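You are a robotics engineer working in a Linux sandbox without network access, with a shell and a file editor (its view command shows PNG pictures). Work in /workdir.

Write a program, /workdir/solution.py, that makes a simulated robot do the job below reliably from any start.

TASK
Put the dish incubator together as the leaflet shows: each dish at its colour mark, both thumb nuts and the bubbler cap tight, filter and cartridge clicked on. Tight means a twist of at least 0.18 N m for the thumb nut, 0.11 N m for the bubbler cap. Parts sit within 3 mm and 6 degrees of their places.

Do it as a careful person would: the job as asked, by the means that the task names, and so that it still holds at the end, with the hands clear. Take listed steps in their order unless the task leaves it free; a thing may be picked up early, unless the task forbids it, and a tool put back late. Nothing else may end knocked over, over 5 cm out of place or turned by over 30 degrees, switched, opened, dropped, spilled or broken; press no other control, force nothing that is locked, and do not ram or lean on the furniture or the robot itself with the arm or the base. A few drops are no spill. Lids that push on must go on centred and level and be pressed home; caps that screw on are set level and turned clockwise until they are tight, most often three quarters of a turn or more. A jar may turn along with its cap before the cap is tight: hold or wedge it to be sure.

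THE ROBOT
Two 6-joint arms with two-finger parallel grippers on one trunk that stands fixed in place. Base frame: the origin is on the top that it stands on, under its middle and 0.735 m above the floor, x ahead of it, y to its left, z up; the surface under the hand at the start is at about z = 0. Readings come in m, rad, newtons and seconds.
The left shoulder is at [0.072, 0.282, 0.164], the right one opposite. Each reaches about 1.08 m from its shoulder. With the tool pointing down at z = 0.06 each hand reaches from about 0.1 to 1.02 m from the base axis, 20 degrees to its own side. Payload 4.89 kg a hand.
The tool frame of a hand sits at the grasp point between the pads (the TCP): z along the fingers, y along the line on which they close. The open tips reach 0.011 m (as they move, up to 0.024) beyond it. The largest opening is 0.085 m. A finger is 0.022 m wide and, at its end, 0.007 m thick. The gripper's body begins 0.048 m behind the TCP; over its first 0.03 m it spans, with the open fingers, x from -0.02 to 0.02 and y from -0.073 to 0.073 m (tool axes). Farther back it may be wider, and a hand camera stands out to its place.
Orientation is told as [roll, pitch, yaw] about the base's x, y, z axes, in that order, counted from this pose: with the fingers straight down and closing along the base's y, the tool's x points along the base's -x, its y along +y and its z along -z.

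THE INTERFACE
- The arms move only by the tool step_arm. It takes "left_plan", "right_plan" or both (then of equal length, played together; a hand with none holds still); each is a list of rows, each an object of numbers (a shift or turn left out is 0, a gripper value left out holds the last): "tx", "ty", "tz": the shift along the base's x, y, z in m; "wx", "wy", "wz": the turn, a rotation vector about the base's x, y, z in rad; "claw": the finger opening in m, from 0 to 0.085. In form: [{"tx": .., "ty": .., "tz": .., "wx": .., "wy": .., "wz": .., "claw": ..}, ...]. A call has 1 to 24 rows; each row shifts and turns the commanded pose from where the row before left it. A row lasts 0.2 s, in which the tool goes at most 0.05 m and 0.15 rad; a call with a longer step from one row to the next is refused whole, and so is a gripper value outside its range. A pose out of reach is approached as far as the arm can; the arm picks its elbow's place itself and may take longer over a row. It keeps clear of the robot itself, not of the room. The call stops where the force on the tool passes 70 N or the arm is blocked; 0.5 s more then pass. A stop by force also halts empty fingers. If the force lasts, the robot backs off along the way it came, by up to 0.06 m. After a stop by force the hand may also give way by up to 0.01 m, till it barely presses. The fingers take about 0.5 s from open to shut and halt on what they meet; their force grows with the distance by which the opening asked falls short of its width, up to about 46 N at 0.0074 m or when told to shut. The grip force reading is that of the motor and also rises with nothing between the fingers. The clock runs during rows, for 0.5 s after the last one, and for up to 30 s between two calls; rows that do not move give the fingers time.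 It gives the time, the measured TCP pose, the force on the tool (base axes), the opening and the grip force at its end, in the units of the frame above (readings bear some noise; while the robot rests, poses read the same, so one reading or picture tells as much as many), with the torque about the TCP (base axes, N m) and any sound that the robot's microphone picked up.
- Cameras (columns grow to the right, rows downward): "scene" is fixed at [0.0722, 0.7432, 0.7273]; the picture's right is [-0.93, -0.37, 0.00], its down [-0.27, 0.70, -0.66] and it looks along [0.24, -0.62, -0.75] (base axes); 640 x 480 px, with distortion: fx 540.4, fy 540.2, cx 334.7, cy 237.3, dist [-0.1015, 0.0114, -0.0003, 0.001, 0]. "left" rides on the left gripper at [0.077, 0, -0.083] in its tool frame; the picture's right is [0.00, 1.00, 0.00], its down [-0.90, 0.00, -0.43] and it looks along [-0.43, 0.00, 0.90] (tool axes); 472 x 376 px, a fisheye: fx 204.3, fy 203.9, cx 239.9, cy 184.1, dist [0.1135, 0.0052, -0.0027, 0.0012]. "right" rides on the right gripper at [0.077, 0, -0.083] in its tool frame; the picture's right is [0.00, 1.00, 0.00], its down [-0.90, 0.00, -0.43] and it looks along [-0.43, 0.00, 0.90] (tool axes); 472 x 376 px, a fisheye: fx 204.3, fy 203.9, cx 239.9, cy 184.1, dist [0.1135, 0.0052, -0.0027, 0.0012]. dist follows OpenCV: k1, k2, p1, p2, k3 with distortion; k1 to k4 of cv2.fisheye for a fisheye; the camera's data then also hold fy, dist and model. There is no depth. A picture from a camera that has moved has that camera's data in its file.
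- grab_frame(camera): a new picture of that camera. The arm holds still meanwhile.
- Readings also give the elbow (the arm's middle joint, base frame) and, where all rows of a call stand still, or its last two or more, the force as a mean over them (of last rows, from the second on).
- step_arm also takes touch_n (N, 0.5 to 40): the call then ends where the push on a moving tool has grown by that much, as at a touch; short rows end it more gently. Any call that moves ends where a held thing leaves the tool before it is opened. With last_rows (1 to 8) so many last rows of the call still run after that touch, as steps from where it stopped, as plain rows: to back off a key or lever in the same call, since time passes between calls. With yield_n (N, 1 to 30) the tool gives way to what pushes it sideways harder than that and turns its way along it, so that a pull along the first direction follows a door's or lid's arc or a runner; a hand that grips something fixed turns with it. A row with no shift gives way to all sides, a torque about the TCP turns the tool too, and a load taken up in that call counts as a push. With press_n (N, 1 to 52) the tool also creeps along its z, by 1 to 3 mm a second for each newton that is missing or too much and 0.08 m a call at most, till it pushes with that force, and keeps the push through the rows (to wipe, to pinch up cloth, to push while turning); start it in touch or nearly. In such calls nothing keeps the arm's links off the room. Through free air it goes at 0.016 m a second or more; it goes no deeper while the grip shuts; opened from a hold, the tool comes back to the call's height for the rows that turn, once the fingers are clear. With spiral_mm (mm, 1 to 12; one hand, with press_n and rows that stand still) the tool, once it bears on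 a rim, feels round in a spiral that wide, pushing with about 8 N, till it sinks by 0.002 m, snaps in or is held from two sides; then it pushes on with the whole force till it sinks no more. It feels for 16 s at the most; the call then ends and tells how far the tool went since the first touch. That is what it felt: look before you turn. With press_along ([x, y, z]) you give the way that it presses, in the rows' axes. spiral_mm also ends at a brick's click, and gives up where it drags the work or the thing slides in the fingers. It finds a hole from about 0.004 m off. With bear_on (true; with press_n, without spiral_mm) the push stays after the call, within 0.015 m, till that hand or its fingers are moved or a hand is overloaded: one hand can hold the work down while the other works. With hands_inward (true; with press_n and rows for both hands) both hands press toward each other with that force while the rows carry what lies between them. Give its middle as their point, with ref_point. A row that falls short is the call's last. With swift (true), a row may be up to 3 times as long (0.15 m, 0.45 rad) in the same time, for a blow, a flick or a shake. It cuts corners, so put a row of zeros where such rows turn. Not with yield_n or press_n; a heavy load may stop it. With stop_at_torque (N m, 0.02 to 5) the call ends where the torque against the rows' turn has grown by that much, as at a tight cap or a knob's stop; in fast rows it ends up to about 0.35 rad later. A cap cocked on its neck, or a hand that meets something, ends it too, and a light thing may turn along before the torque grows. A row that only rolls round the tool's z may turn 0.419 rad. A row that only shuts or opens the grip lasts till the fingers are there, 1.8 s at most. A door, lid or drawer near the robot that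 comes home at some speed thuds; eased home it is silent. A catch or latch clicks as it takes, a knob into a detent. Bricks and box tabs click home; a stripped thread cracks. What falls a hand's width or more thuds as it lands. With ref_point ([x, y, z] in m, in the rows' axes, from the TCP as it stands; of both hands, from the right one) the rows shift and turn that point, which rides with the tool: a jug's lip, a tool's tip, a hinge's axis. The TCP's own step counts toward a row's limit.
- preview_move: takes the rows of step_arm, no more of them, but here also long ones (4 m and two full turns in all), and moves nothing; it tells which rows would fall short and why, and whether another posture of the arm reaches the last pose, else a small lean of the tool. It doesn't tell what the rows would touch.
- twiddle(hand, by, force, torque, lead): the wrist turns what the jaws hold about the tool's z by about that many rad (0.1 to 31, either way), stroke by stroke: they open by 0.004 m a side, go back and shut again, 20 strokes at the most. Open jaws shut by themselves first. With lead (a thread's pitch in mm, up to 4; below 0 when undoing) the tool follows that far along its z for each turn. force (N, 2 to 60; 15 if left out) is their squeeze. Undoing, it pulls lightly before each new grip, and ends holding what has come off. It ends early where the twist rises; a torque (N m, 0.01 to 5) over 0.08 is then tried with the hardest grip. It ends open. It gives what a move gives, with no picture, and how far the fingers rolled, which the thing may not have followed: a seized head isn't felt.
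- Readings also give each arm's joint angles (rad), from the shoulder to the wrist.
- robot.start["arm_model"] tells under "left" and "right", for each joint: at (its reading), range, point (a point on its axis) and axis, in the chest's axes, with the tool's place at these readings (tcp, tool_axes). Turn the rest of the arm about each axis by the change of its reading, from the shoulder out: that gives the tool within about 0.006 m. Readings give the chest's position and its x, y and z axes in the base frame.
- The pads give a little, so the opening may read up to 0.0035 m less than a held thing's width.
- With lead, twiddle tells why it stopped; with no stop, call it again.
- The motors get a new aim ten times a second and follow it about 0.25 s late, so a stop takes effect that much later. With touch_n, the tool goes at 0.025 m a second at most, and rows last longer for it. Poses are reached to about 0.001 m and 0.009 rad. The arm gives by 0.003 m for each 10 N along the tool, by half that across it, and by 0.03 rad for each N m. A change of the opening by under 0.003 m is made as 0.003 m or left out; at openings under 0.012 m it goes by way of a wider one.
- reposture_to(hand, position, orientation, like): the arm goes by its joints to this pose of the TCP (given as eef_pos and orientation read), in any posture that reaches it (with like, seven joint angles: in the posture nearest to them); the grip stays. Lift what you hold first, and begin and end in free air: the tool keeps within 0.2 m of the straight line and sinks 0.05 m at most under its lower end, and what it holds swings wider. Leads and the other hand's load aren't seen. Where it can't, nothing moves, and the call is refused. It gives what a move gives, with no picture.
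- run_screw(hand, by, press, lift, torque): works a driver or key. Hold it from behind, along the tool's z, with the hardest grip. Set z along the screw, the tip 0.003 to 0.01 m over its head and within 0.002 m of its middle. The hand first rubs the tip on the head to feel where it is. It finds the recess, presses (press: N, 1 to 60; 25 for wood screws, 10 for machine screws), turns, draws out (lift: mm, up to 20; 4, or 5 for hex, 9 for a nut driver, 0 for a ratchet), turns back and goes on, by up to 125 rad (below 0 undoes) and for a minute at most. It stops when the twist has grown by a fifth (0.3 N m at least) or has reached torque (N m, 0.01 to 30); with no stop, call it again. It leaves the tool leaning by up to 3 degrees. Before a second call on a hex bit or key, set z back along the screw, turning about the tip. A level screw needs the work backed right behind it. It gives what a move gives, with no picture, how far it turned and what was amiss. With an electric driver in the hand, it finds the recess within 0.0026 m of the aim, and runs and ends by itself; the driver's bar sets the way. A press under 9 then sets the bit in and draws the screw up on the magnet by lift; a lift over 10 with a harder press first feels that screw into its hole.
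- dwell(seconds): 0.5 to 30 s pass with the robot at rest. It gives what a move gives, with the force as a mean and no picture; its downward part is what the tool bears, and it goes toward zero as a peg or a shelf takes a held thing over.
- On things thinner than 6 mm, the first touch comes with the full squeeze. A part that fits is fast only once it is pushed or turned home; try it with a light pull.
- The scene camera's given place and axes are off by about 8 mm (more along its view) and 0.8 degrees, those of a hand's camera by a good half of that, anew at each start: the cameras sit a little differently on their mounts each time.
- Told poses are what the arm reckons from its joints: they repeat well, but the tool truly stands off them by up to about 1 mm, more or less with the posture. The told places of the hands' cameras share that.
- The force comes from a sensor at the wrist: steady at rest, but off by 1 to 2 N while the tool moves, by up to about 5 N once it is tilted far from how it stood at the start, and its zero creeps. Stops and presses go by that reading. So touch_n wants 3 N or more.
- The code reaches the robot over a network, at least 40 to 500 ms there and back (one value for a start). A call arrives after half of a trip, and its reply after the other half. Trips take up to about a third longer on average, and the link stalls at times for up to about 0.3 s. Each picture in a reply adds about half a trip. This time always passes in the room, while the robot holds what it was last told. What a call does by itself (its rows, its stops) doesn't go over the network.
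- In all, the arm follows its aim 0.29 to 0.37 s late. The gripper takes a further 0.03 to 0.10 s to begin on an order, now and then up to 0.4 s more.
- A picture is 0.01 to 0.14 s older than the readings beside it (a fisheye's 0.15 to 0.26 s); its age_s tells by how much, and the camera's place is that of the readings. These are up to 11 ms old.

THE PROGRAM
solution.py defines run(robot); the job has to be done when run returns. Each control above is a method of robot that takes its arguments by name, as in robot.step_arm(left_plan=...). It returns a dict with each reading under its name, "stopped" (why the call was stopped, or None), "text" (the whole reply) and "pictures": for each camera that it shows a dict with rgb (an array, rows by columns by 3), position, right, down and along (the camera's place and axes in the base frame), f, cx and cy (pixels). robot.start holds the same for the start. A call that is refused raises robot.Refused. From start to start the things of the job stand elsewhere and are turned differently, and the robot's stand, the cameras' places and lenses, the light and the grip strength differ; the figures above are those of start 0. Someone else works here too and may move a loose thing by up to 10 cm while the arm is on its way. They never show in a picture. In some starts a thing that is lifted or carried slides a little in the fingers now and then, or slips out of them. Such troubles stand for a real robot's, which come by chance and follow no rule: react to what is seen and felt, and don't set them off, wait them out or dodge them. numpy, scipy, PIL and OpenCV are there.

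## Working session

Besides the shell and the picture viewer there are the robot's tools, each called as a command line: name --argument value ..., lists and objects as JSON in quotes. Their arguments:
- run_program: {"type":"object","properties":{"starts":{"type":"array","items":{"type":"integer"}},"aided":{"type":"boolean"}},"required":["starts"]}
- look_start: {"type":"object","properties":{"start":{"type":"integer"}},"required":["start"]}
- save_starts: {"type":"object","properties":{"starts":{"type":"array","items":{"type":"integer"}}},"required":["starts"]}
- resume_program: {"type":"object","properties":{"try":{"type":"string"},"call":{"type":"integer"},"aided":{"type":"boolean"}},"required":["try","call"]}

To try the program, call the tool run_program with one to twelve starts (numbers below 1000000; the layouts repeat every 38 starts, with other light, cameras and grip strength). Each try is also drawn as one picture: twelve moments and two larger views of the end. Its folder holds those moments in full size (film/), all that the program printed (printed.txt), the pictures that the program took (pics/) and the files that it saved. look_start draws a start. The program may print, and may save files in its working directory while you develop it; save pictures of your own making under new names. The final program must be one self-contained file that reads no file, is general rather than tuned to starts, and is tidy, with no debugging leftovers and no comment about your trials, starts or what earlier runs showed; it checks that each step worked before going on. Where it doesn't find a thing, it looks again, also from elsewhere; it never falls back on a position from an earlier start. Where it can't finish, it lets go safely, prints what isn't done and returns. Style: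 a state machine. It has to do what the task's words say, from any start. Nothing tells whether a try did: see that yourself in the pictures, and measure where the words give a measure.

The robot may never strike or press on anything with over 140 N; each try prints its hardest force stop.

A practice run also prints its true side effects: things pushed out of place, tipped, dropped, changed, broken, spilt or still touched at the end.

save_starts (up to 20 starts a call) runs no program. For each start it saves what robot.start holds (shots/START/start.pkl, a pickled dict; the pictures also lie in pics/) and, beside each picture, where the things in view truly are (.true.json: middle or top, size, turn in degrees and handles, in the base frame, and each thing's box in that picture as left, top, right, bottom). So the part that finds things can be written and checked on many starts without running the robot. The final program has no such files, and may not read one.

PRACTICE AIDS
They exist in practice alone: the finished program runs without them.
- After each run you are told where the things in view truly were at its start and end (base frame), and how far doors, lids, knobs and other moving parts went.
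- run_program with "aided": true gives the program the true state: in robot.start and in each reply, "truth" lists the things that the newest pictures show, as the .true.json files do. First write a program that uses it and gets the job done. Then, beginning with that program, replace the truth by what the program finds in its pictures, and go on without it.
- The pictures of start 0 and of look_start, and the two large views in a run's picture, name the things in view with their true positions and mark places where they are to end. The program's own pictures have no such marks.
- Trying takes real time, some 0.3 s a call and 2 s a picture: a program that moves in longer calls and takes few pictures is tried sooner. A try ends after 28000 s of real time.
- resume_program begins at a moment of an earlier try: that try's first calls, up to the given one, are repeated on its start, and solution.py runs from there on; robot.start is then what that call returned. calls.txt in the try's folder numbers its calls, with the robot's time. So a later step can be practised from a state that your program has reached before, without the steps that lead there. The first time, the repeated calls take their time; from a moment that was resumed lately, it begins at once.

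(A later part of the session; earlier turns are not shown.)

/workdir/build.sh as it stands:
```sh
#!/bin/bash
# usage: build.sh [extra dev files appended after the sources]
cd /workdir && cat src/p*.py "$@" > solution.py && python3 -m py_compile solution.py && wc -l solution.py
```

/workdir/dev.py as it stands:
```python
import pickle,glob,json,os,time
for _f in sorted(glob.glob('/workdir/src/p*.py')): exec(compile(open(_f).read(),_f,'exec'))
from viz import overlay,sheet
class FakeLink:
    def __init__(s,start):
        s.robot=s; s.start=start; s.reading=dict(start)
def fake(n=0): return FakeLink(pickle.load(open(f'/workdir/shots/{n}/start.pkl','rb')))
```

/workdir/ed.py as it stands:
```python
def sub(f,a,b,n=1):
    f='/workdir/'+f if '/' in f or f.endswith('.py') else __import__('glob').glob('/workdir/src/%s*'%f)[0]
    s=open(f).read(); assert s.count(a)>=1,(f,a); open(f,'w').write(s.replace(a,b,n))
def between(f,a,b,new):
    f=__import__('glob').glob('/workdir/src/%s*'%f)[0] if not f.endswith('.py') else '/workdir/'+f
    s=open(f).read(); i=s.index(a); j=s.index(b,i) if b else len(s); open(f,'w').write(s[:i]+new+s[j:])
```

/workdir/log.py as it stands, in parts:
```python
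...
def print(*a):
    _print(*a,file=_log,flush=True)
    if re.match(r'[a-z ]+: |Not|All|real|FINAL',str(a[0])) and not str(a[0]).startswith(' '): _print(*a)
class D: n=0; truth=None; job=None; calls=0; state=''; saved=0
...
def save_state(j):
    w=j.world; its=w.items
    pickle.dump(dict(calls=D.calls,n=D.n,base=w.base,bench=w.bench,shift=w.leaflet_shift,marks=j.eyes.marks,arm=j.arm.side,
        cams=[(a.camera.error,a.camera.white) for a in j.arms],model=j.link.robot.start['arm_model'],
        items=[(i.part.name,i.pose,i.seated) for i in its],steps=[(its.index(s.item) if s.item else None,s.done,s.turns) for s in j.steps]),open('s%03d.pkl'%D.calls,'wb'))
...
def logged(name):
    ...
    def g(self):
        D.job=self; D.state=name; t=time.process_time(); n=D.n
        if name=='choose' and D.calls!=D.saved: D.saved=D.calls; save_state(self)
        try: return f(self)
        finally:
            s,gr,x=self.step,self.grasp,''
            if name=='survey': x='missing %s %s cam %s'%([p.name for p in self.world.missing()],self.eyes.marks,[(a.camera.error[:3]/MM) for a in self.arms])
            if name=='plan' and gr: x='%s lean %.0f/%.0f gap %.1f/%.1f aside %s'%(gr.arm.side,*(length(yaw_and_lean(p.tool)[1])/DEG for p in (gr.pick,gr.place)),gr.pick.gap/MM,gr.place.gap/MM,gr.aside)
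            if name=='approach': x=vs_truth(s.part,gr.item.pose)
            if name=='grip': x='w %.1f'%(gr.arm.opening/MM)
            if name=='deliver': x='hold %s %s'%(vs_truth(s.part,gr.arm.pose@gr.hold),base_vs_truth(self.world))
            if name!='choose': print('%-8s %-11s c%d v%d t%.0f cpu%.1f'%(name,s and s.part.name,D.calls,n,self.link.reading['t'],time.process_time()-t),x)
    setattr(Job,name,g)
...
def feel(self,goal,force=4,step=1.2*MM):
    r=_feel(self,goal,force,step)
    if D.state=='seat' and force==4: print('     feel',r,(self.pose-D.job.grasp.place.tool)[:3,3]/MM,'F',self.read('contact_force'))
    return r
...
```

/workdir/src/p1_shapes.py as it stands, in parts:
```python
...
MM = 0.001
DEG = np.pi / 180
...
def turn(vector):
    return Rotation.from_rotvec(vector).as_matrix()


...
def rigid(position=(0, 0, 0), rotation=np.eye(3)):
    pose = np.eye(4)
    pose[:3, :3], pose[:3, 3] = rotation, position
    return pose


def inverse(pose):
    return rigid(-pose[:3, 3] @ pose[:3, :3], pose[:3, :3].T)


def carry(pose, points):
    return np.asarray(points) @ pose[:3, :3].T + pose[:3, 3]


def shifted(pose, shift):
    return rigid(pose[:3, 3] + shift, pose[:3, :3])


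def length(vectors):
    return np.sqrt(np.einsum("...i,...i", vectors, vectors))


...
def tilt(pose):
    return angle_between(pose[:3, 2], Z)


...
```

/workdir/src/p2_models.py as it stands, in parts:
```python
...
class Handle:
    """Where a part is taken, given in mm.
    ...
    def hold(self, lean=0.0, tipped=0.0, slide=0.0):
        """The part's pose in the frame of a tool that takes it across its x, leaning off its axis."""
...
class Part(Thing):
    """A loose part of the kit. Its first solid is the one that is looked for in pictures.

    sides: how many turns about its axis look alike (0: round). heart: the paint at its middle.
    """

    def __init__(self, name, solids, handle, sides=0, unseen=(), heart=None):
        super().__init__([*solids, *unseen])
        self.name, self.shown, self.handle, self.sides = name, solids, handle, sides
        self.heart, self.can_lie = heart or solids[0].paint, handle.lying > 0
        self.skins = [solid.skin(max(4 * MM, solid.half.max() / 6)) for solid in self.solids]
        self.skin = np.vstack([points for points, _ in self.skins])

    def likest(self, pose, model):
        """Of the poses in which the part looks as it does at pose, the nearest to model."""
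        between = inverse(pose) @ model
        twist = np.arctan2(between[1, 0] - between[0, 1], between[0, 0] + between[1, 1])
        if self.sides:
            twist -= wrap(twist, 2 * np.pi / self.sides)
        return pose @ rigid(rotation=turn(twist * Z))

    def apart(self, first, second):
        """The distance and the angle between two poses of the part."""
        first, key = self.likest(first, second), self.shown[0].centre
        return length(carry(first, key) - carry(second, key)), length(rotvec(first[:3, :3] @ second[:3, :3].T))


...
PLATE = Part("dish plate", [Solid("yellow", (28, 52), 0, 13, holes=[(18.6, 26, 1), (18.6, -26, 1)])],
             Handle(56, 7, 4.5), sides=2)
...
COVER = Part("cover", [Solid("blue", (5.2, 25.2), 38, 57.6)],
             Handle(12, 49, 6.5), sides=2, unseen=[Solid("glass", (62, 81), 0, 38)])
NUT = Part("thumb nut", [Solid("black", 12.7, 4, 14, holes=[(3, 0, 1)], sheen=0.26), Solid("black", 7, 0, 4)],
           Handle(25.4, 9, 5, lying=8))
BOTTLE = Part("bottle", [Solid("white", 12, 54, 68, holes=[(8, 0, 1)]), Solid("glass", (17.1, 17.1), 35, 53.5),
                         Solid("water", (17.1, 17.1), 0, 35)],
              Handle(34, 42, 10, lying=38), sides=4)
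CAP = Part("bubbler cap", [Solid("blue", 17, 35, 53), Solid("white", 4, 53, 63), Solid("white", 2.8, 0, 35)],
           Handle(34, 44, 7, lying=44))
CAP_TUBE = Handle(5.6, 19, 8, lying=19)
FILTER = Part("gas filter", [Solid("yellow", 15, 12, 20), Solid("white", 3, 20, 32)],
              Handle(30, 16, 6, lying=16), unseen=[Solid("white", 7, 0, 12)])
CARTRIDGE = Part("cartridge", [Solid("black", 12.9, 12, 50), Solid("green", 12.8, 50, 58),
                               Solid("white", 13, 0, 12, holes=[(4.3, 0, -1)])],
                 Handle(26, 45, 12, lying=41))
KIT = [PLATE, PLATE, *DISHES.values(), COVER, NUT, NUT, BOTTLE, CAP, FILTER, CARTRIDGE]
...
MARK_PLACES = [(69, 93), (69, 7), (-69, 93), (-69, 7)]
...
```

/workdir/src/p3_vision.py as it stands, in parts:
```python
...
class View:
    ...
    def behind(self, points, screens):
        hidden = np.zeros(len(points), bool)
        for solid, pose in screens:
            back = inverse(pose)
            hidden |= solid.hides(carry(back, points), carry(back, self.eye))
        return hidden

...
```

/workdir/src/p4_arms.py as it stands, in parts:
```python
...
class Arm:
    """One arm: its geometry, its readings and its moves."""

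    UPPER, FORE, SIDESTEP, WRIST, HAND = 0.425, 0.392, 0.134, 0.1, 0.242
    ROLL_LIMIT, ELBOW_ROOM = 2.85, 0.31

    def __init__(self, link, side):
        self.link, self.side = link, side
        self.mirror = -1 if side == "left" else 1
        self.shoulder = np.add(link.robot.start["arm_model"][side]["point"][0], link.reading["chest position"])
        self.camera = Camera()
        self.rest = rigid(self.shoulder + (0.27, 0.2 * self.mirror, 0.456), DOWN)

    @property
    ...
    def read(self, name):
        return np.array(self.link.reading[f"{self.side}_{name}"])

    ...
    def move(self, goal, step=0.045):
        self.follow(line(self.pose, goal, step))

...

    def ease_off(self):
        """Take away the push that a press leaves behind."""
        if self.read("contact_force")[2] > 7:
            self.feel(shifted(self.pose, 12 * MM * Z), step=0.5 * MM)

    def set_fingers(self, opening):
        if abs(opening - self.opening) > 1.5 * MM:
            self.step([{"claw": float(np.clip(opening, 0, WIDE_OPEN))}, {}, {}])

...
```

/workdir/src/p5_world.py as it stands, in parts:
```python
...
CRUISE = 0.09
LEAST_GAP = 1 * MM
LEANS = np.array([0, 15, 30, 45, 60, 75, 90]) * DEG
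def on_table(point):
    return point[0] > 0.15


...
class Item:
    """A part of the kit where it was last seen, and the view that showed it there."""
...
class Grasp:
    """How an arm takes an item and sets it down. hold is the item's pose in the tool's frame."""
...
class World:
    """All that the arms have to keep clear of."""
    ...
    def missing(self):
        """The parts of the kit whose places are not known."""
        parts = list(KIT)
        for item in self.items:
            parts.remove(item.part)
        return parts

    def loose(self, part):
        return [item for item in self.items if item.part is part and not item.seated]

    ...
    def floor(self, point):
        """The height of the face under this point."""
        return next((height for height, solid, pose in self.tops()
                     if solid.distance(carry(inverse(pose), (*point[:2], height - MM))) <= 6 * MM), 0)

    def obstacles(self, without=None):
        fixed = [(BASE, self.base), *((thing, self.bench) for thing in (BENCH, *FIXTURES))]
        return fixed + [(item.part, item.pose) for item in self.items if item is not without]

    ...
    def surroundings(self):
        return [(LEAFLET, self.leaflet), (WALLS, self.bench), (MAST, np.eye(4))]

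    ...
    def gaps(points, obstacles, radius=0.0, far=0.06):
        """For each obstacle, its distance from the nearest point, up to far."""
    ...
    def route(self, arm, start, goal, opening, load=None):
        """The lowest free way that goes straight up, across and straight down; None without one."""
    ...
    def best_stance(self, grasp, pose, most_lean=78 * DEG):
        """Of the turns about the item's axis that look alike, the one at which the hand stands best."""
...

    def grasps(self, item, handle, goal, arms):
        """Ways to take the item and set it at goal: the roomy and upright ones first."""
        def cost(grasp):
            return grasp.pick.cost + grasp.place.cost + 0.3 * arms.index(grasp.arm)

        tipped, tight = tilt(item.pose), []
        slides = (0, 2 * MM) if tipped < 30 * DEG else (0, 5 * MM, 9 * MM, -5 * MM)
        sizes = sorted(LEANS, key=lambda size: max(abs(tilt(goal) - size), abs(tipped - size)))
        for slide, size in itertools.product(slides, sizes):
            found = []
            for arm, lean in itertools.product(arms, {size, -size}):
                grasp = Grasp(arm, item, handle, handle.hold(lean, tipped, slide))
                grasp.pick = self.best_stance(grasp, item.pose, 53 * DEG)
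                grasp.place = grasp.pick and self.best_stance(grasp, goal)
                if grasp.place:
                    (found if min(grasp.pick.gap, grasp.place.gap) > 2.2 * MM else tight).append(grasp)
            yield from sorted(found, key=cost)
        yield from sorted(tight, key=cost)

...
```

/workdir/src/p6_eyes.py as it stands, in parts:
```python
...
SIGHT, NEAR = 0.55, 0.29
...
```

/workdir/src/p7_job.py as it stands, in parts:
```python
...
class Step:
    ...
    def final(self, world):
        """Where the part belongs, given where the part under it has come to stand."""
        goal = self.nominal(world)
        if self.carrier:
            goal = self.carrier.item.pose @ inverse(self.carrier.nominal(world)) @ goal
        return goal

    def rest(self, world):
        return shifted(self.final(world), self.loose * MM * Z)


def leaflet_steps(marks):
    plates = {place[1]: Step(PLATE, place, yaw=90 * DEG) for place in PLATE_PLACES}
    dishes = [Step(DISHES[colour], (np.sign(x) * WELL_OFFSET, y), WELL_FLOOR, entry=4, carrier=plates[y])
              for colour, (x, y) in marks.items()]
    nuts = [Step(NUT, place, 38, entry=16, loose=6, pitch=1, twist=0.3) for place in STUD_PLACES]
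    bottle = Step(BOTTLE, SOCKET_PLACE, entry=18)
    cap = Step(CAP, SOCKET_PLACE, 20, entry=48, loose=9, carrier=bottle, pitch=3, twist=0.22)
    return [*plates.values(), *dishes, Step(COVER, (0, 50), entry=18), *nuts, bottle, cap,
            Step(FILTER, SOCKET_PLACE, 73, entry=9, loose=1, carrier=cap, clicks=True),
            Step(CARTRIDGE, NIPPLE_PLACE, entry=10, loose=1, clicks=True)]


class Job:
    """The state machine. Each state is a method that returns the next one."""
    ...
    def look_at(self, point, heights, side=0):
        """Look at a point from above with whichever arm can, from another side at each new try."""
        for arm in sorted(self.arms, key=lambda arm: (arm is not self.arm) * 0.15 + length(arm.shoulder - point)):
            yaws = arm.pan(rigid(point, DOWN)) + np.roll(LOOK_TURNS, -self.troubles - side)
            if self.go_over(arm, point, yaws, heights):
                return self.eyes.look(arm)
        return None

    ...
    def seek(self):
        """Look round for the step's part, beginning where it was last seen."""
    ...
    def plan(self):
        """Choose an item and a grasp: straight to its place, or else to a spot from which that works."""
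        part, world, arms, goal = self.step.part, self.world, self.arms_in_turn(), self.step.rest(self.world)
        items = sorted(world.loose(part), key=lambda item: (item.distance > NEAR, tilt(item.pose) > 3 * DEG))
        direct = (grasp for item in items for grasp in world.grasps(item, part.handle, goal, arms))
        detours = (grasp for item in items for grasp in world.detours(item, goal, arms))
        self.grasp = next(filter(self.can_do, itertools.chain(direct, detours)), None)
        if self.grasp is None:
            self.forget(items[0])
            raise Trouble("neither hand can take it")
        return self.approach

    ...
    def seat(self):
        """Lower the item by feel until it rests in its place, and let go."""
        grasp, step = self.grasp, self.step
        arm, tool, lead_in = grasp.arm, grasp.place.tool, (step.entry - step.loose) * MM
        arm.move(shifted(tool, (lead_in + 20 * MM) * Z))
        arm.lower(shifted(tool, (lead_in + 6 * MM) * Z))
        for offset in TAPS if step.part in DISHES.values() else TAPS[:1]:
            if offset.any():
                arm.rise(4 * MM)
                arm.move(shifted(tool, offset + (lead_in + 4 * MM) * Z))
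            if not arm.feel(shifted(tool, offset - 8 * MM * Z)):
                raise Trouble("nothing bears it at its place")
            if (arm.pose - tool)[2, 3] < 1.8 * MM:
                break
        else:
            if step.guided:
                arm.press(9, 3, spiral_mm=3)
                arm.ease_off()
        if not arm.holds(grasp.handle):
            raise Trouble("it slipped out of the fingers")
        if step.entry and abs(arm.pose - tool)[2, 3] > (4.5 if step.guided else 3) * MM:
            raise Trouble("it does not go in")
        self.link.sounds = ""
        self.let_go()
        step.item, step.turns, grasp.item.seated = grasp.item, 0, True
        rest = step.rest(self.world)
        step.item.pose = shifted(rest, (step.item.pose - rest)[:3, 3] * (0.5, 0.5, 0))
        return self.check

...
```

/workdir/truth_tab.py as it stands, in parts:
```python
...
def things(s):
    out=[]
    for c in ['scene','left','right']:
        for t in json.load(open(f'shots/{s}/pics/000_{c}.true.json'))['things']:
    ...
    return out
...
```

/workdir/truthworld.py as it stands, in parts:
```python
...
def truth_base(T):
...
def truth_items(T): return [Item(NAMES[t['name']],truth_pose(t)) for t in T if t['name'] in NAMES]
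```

View /workdir/view/a.png

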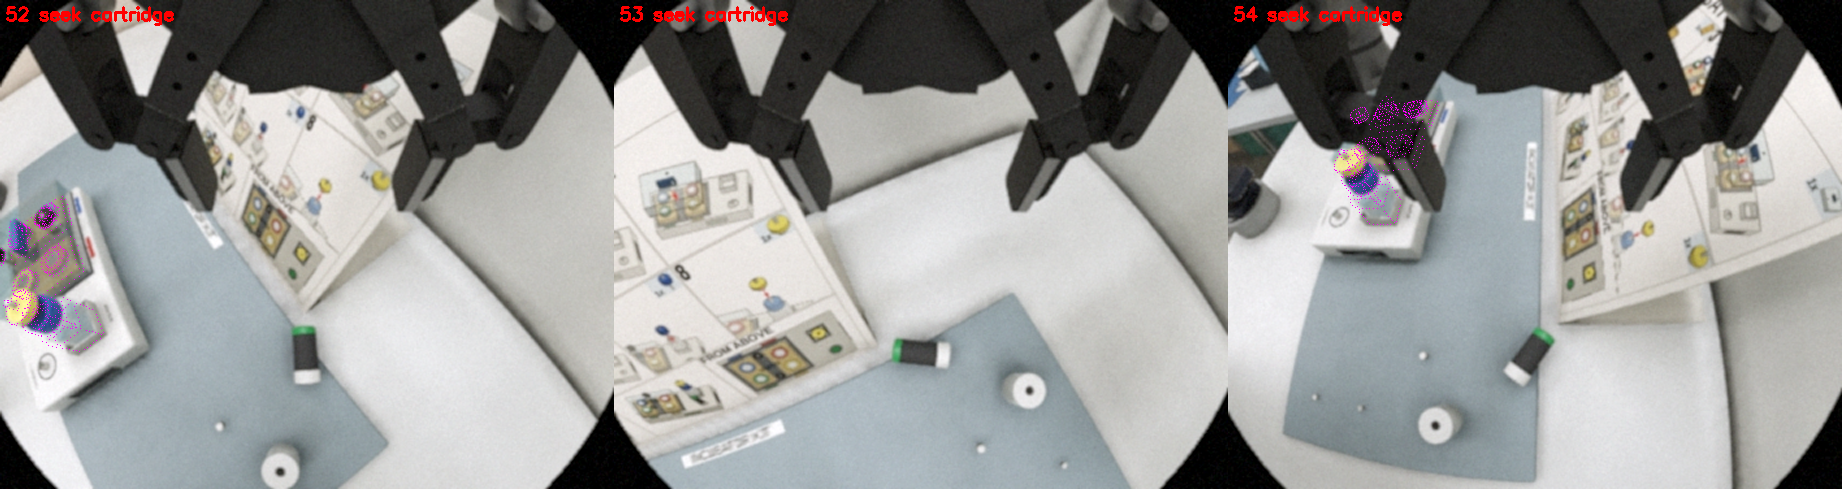

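```bash
cd /workdir && cat > e1.py <<'EOF'
from ed import *
between('p5','    def grasps(self',None,'''    def picks(self, item, handle, arms, size, slide):
        """The grasps by which the item can be lifted, with the hand leaning off its axis by this much."""
        for arm, lean in itertools.product(arms, {size, -size}):
            grasp = Grasp(arm, item, handle, handle.hold(lean, tilt(item.pose), slide))
            grasp.pick = self.best_stance(grasp, item.pose, 53 * DEG)
            if grasp.pick:
                yield grasp

    def grasps(self, item, goal, arms):
        """Ways to take the item and set it upright at goal: the roomy and upright ones first."""
        def cost(grasp):
            return grasp.pick.cost + grasp.place.cost + 0.3 * arms.index(grasp.arm)

        tipped, tight = tilt(item.pose), []
        slides = (0, 2 * MM) if tipped < 30 * DEG else (0, 5 * MM, 9 * MM, -5 * MM)
        for slide, size in itertools.product(slides, sorted(LEANS, key=lambda size: max(size, abs(tipped - size)))):
            found = []
            for grasp in self.picks(item, item.part.handle, arms, size, slide):
                grasp.place = self.best_stance(grasp, goal)
                if grasp.place:
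                    (found if min(grasp.pick.gap, grasp.place.gap) > ROOMY else tight).append(grasp)
            yield from sorted(found, key=cost)
        yield from sorted(tight, key=cost)

    def detours(self, item, goal, arms):
        """Ways to move the item to a free spot; with a goal, to one from which it can be taken there."""
        part, lies, tipped = item.part, item.pose, tilt(item.pose)
        slides = (0, 2 * MM) if tipped < 30 * DEG else (0, 5 * MM, -5 * MM)
        sizes = LEANS[:4] if tipped < 30 * DEG else tipped + np.arange(-45, 46, 15) * DEG
        picks = [grasp for handle, size, slide in itertools.product(part.handles(tipped), sizes, slides)
                 for grasp in self.picks(item, handle, arms, size, slide)]
        picks.sort(key=lambda grasp: (grasp.pick.gap < ROOMY, grasp.pick.cost + 2 * grasp.pick.tool[2, 2]))
        near = item.key if goal is None else (item.key + goal[:3, 3]) / 2
        for spot in itertools.islice(self.spots(item, near), 120 if picks else 0):
            for grasp in picks[:8]:
                grasp.place, grasp.aside = self.best_stance(grasp, spot, 62 * DEG), True
                if grasp.place:
                    item.pose = spot
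                    onward = goal is None or any(each.pick.gap > ROOMY for each in self.grasps(item, goal, arms))
                    item.pose = lies
                    if onward:
                        yield grasp
                    break

    def spots(self, item, near):
        """Poses in which the item could rest, clear of all else, on the board or the table."""
        part, others = item.part, self.obstacles(item)[:1] + self.obstacles(item)[2:] + self.surroundings()
        yaws = () if part is CAP else (0, 90) if part.sides == 2 else (0,)
        rotations = [self.base[:3, :3] @ turn(yaw * DEG * Z) for yaw in yaws]
        if part is CAP or (part.shank and tilt(item.pose) > 30 * DEG):
            rotations += [turn(yaw * DEG * Z) @ turn(90 * DEG * X) for yaw in range(0, 360, 45)]
        grid = itertools.product(np.arange(-200, 201, 40) * MM, np.arange(-480, 481, 40) * MM, [0])
        for point in sorted(carry(self.bench, list(grid)), key=lambda point: length(point - near)):
            for rotation in rotations:
                skin = (part.skin - part.middle) @ rotation.T + point
                floors = {self.floor(corner) for corner in skin[::9] + 0.5 * (skin[::9] - point)}
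                if len(floors) == 1 and on_table(point) and length((point - item.key)[:2]) > 0.05:
                    rise = (max(floors) - skin[:, 2].min()) * Z
                    if self.gaps(skin + rise, others).min() > 0.035:
                        yield rigid(point + rise - rotation @ part.middle, rotation)
''')
sub('p5','LEAST_GAP = 1 * MM','LEAST_GAP, ROOMY = 1 * MM, 2.2 * MM')
sub('p2','''    sides: how many turns about its axis look alike (0: round). heart: the paint at its middle.
    """

    def __init__(self, name, solids, handle, sides=0, unseen=(), heart=None):''','''    sides: how many turns about its axis look alike (0: round). heart: the paint at its middle.
    shank: a second handle, by which it can be moved while it lies.
    """

    def __init__(self, name, solids, handle, sides=0, unseen=(), heart=None, shank=None):''')
sub('p2','self.name, self.shown, self.handle, self.sides = name, solids, handle, sides','self.name, self.shown, self.handle, self.shank, self.sides = name, solids, handle, shank, sides')
sub('p2','''    def likest(self''','''    def handles(self, tipped):
        return [self.handle, self.shank] if self.shank and tipped > 30 * DEG else [self.handle]

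    def likest(self''')
sub('p2','''Handle(34, 44, 7, lying=44))
CAP_TUBE = Handle(5.6, 19, 8, lying=19)
''','''Handle(34, 44, 7, lying=44), shank=Handle(5.6, 19, 8))
''')
sub('p2','Handle(26, 45, 12, lying=41))','Handle(26, 45, 12, lying=41), shank=Handle(26, 20, 12))')
sub('p2','Handle(34, 42, 10, lying=38), sides=4)','Handle(34, 42, 10, lying=38), sides=4, shank=Handle(34, 18, 10))')
sub('p7','world.grasps(item, part.handle, goal, arms)','world.grasps(item, goal, arms)')
EOF
python3 e1.py; cat truth_tab.py | head -20; cat > plan_test.py <<'EOF'
from dev import *
import sys,truth_tab
exec(open('/workdir/truthworld.py').read())
np.set_printoptions(precision=3,suppress=True,linewidth=200)
def world_of(n):
    T=truth_tab.things(n); L=fake(n); w=World([Arm(L,'left'),Arm(L,'right')]); w.base=w.bench=truth_base(T); w.items=truth_items(T)
    lf=[t for t in T if 'leaflet' in t['name']]
    if lf: w.leaflet_shift=carry(inverse(w.bench),lf[0]['centre'])[1]
    for a in w.arms: L.reading[a.side+'_eef_pos']=a.rest[:3,3]
    return w,T
def ok(w,g):
    a=g.arm; th=w.route(a,a.rest,g.pick.tool,g.pick.opening)
    return bool(th and w.route(a,g.pick.tool,g.place.tool,g.handle.width,g))
def plan(w,items,goal):
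    g=next((g for it in items for g in w.grasps(it,goal,w.arms) if ok(w,g)),None)
    if g: return g,('.' if min(g.pick.gap,g.place.gap)>ROOMY else 't')
    g=next((g for it in items for g in w.detours(it,goal,w.arms) if ok(w,g)),None)
    return g,('d' if g else 'X')
if __name__=='__main__':
  for n in map(int,sys.argv[1:]):
    w,T=world_of(n); steps=leaflet_steps(dict(zip(('blue','red','green','yellow'),MARK_PLACES))); out=''; t0=time.time()
    for s in steps:
        its=w.loose(s.part); goal=s.rest(w)
        if not its: out+=' ?'; it=Item(s.part,goal); w.items.append(it)
        elif tilt(its[0].pose)>25*DEG and len(its)==1:
            it=its[0]; p0=it.pose; h=max(x.centre[2]+x.half[2] for x in s.part.solids); c=carry(p0,Z*h/2); out+=' '+s.part.name.split()[-1][:4]+':'
            for k in range(8):
                it.pose=rigid(c,turn(k*45*DEG*Z))@shifted(p0,-c)
                if w.gaps(carry(it.pose,s.part.skin),w.obstacles(it)[:1]+w.obstacles(it)[2:]).min()<-3*MM: out+='_'; continue
                out+=plan(w,[it],goal)[1]
        else:
            g,c=plan(w,sorted(its,key=lambda i:tilt(i.pose)),goal); out+=c if c=='.' else ' %s:%s '%(s.part.name,c); it=g.item if g else its[0]
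        s.item=it; it.seated=True; it.pose=s.final(w)
    print(n,out,'%ds'%(time.time()-t0),flush=True)
EOF
export OMP_NUM_THREADS=1; (timeout 560 python3 plan_test.py $(seq 0 2 37) > pt_a.txt 2>&1 &); timeout 560 python3 plan_test.py $(seq 1 2 37) > pt_b.txt 2>&1; sleep 5; cat pt_a.txt pt_b.txt | sort -n
```

```text
import pickle,cv2,numpy as np,json
def things(s):
    out=[]
    for c in ['scene','left','right']:
        for t in json.load(open(f'shots/{s}/pics/000_{c}.true.json'))['things']:
            if not any(t['name']==o['name'] and t['centre']==o['centre'] for o in out): out.append(t)
    return out
if __name__=='__main__':
  for s in range(40):
    T=things(s)
    b=[t for t in T if t['name']=='incubator kit board'][0]
    a=np.radians(b['yaw']+90);R=np.array([[np.cos(a),np.sin(a)],[-np.sin(a),np.cos(a)]])
    print(s,'board',b['centre'],b['yaw'],b['size'],b['foot_top_z'])
    if s<4:
      for t in T:
        print('    ',t['name'],(R@(np.array(t['centre'][:2])-b['centre'][:2])).round(3),t['centre'][2],t['size'],(t['yaw']-b['yaw']+180)%360-180,t['tilt'],t['foot_top_z'],{k:v for k,v in t.items() if k not in ['name','centre','size','yaw','tilt','foot_top_z','box']})
                                                                                              ~~~~~~~~~~^^^
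                                                                                              ~~~~~~~~~~^^^
        ~~~~~~~~^^^
        ~~~~~~~~^^^
    T=truth_tab.things(n); L=fake(n); w=World([Arm(L,'left'),Arm(L,'right')]); w.base=w.bench=truth_base(T); w.items=truth_items(T)
    T=truth_tab.things(n); L=fake(n); w=World([Arm(L,'left'),Arm(L,'right')]); w.base=w.bench=truth_base(T); w.items=truth_items(T)
    w,T=world_of(n); steps=leaflet_steps(dict(zip(('blue','red','green','yellow'),MARK_PLACES))); out=''; t0=time.time()
    w,T=world_of(n); steps=leaflet_steps(dict(zip(('blue','red','green','yellow'),MARK_PLACES))); out=''; t0=time.time()
  File "/workdir/plan_test.py", line 21, in <module>
  File "/workdir/plan_test.py", line 21, in <module>
  File "/workdir/plan_test.py", line 6, in world_of
  File "/workdir/plan_test.py", line 6, in world_of
  File "<string>", line 10, in truth_base
  File "<string>", line 10, in truth_base
0 .......... cap:._______. cart:d......d 10s
IndexError: list index out of range
IndexError: list index out of range
Traceback (most recent call last):
Traceback (most recent call last):
1 .......... cap:.....d... cart:..XXddXX 13s
2 .......... cap:_X____._. cart:..d..... 8s
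3 .......... cap:t........ cart:..d..... 11s
4 .......... cap:...d.d... cart:........ 10s
5 .......... cap:....d.d.. cart:.....ddd 13s
6 .......... cap:dd.....d. cart:....d... 12s
7 ........ nut:XXt.XX.X. cap:......... cart:........ 15s
8 .......... cap:...dddd.. cart:ddddd..d 22s
9 ........ nut:..X.X.... cap:_dd._..d. cart:...dddd. 21s
10 .......... cap:......... cart:dd...... 12s
11 ......... bott:dd....dd cap:d.tddd... cart:....t.dd 20s
12 .......... cap:......... cart:__dt__.X 8s
13 .......... cap:.td...... cart:...d.... 13s
14 .......... cap:_dd._.d_. cart:....ddd. 11s
15 ......... ? cap:dt__dd__. cart:........ 13s
16 .......... cap:...d.d... cart:........ 8s
17 .......... cap:....tddd. cart:..d..... 13s
18 .......... cap:.d.d..... cart:..d..... 11s
19 .......... cap:d.....d.. cart:d_d.._.X 14s
20 .......... cap:....d.d.. cart:.....d.. 11s
21 .......... cap:......... cart:........ 9s
22 .......... cap:......... cart:.dd..... 11s
23 .......... cap:....dddd.. 11s
24 .......... cap:..t.t.... cart:d....ddd 14s
25 .......... cap:._.d___d. cart:.....ddd 13s
26 .......... cap:d.....d.. cart:dX._.Xd_ 13s
27 .......... cap:X__.____. cart:........ 7s
28 .......... cap:dd._.dd_. cart:.t.d.... 13s
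29 .......... cap:__X._.d_. cart:.....dd. 11s
```

```bash
cd /workdir && cat > e1.py <<'EOF'
from ed import *
between('p4','    def ease_off(self','    def set_fingers','''    def ease_off(self):
        """Take away the push that a press leaves behind."""
        push = self.read("contact_force")[2]
        if push > 6:
            self.move(shifted(self.pose, push * self.GIVE * Z))

''')
sub('p4','''            self.move(shifted(self.pose, push * self.GIVE * Z))''','''            self.feel(shifted(self.pose, push * self.GIVE * Z), step=0.5 * MM)''')
sub('p4','    ROLL_LIMIT, ELBOW_ROOM = 2.85, 0.31\n','    ROLL_LIMIT, ELBOW_ROOM, GIVE = 2.85, 0.31, 0.3 * MM\n')
sub('p7','spiral_mm=3','spiral_mm=5')
sub('p7','entry=10, loose=1, clicks=True','entry=11, loose=5, clicks=True')
sub('log.py',"print('%-8s %-11s c%d v%d t%.0f cpu%.1f'%(name,s and s.part.name,D.calls,n,self.link.reading['t'],","print('%-8s %-11s c%d v%d t%.0f r%.0f cpu%.1f'%(name,s and s.part.name,D.calls,n,self.link.reading['t'],time.time()-D.t0,")
sub('log.py',"saved=0\n","saved=0; t0=time.time()\n")
EOF
python3 e1.py; cat > surv.py <<'EOF'

def _choose(j):
    w=j.world
    for part in (CAP,CARTRIDGE,NUT,FILTER,BOTTLE,PLATE,COVER):
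        j.step=[s for s in j.steps if s.part is part][0]
        try:
            if not w.loose(part): j.seek()
            far=[i for i in w.loose(part) if i.distance>NEAR]
            if far and part is not COVER: j.look_at(far[0].key,(0.14,.17,.2))
        except Trouble as t: print('trouble: %s %s'%(part.name,t))
    save_state(j); print('still missing: %s'%[p.name for p in w.missing()])
    return None
Job.choose=_choose
def verdict(): pass
EOF
./build.sh log.py surv.py
```

```text
1961 solution.py
```

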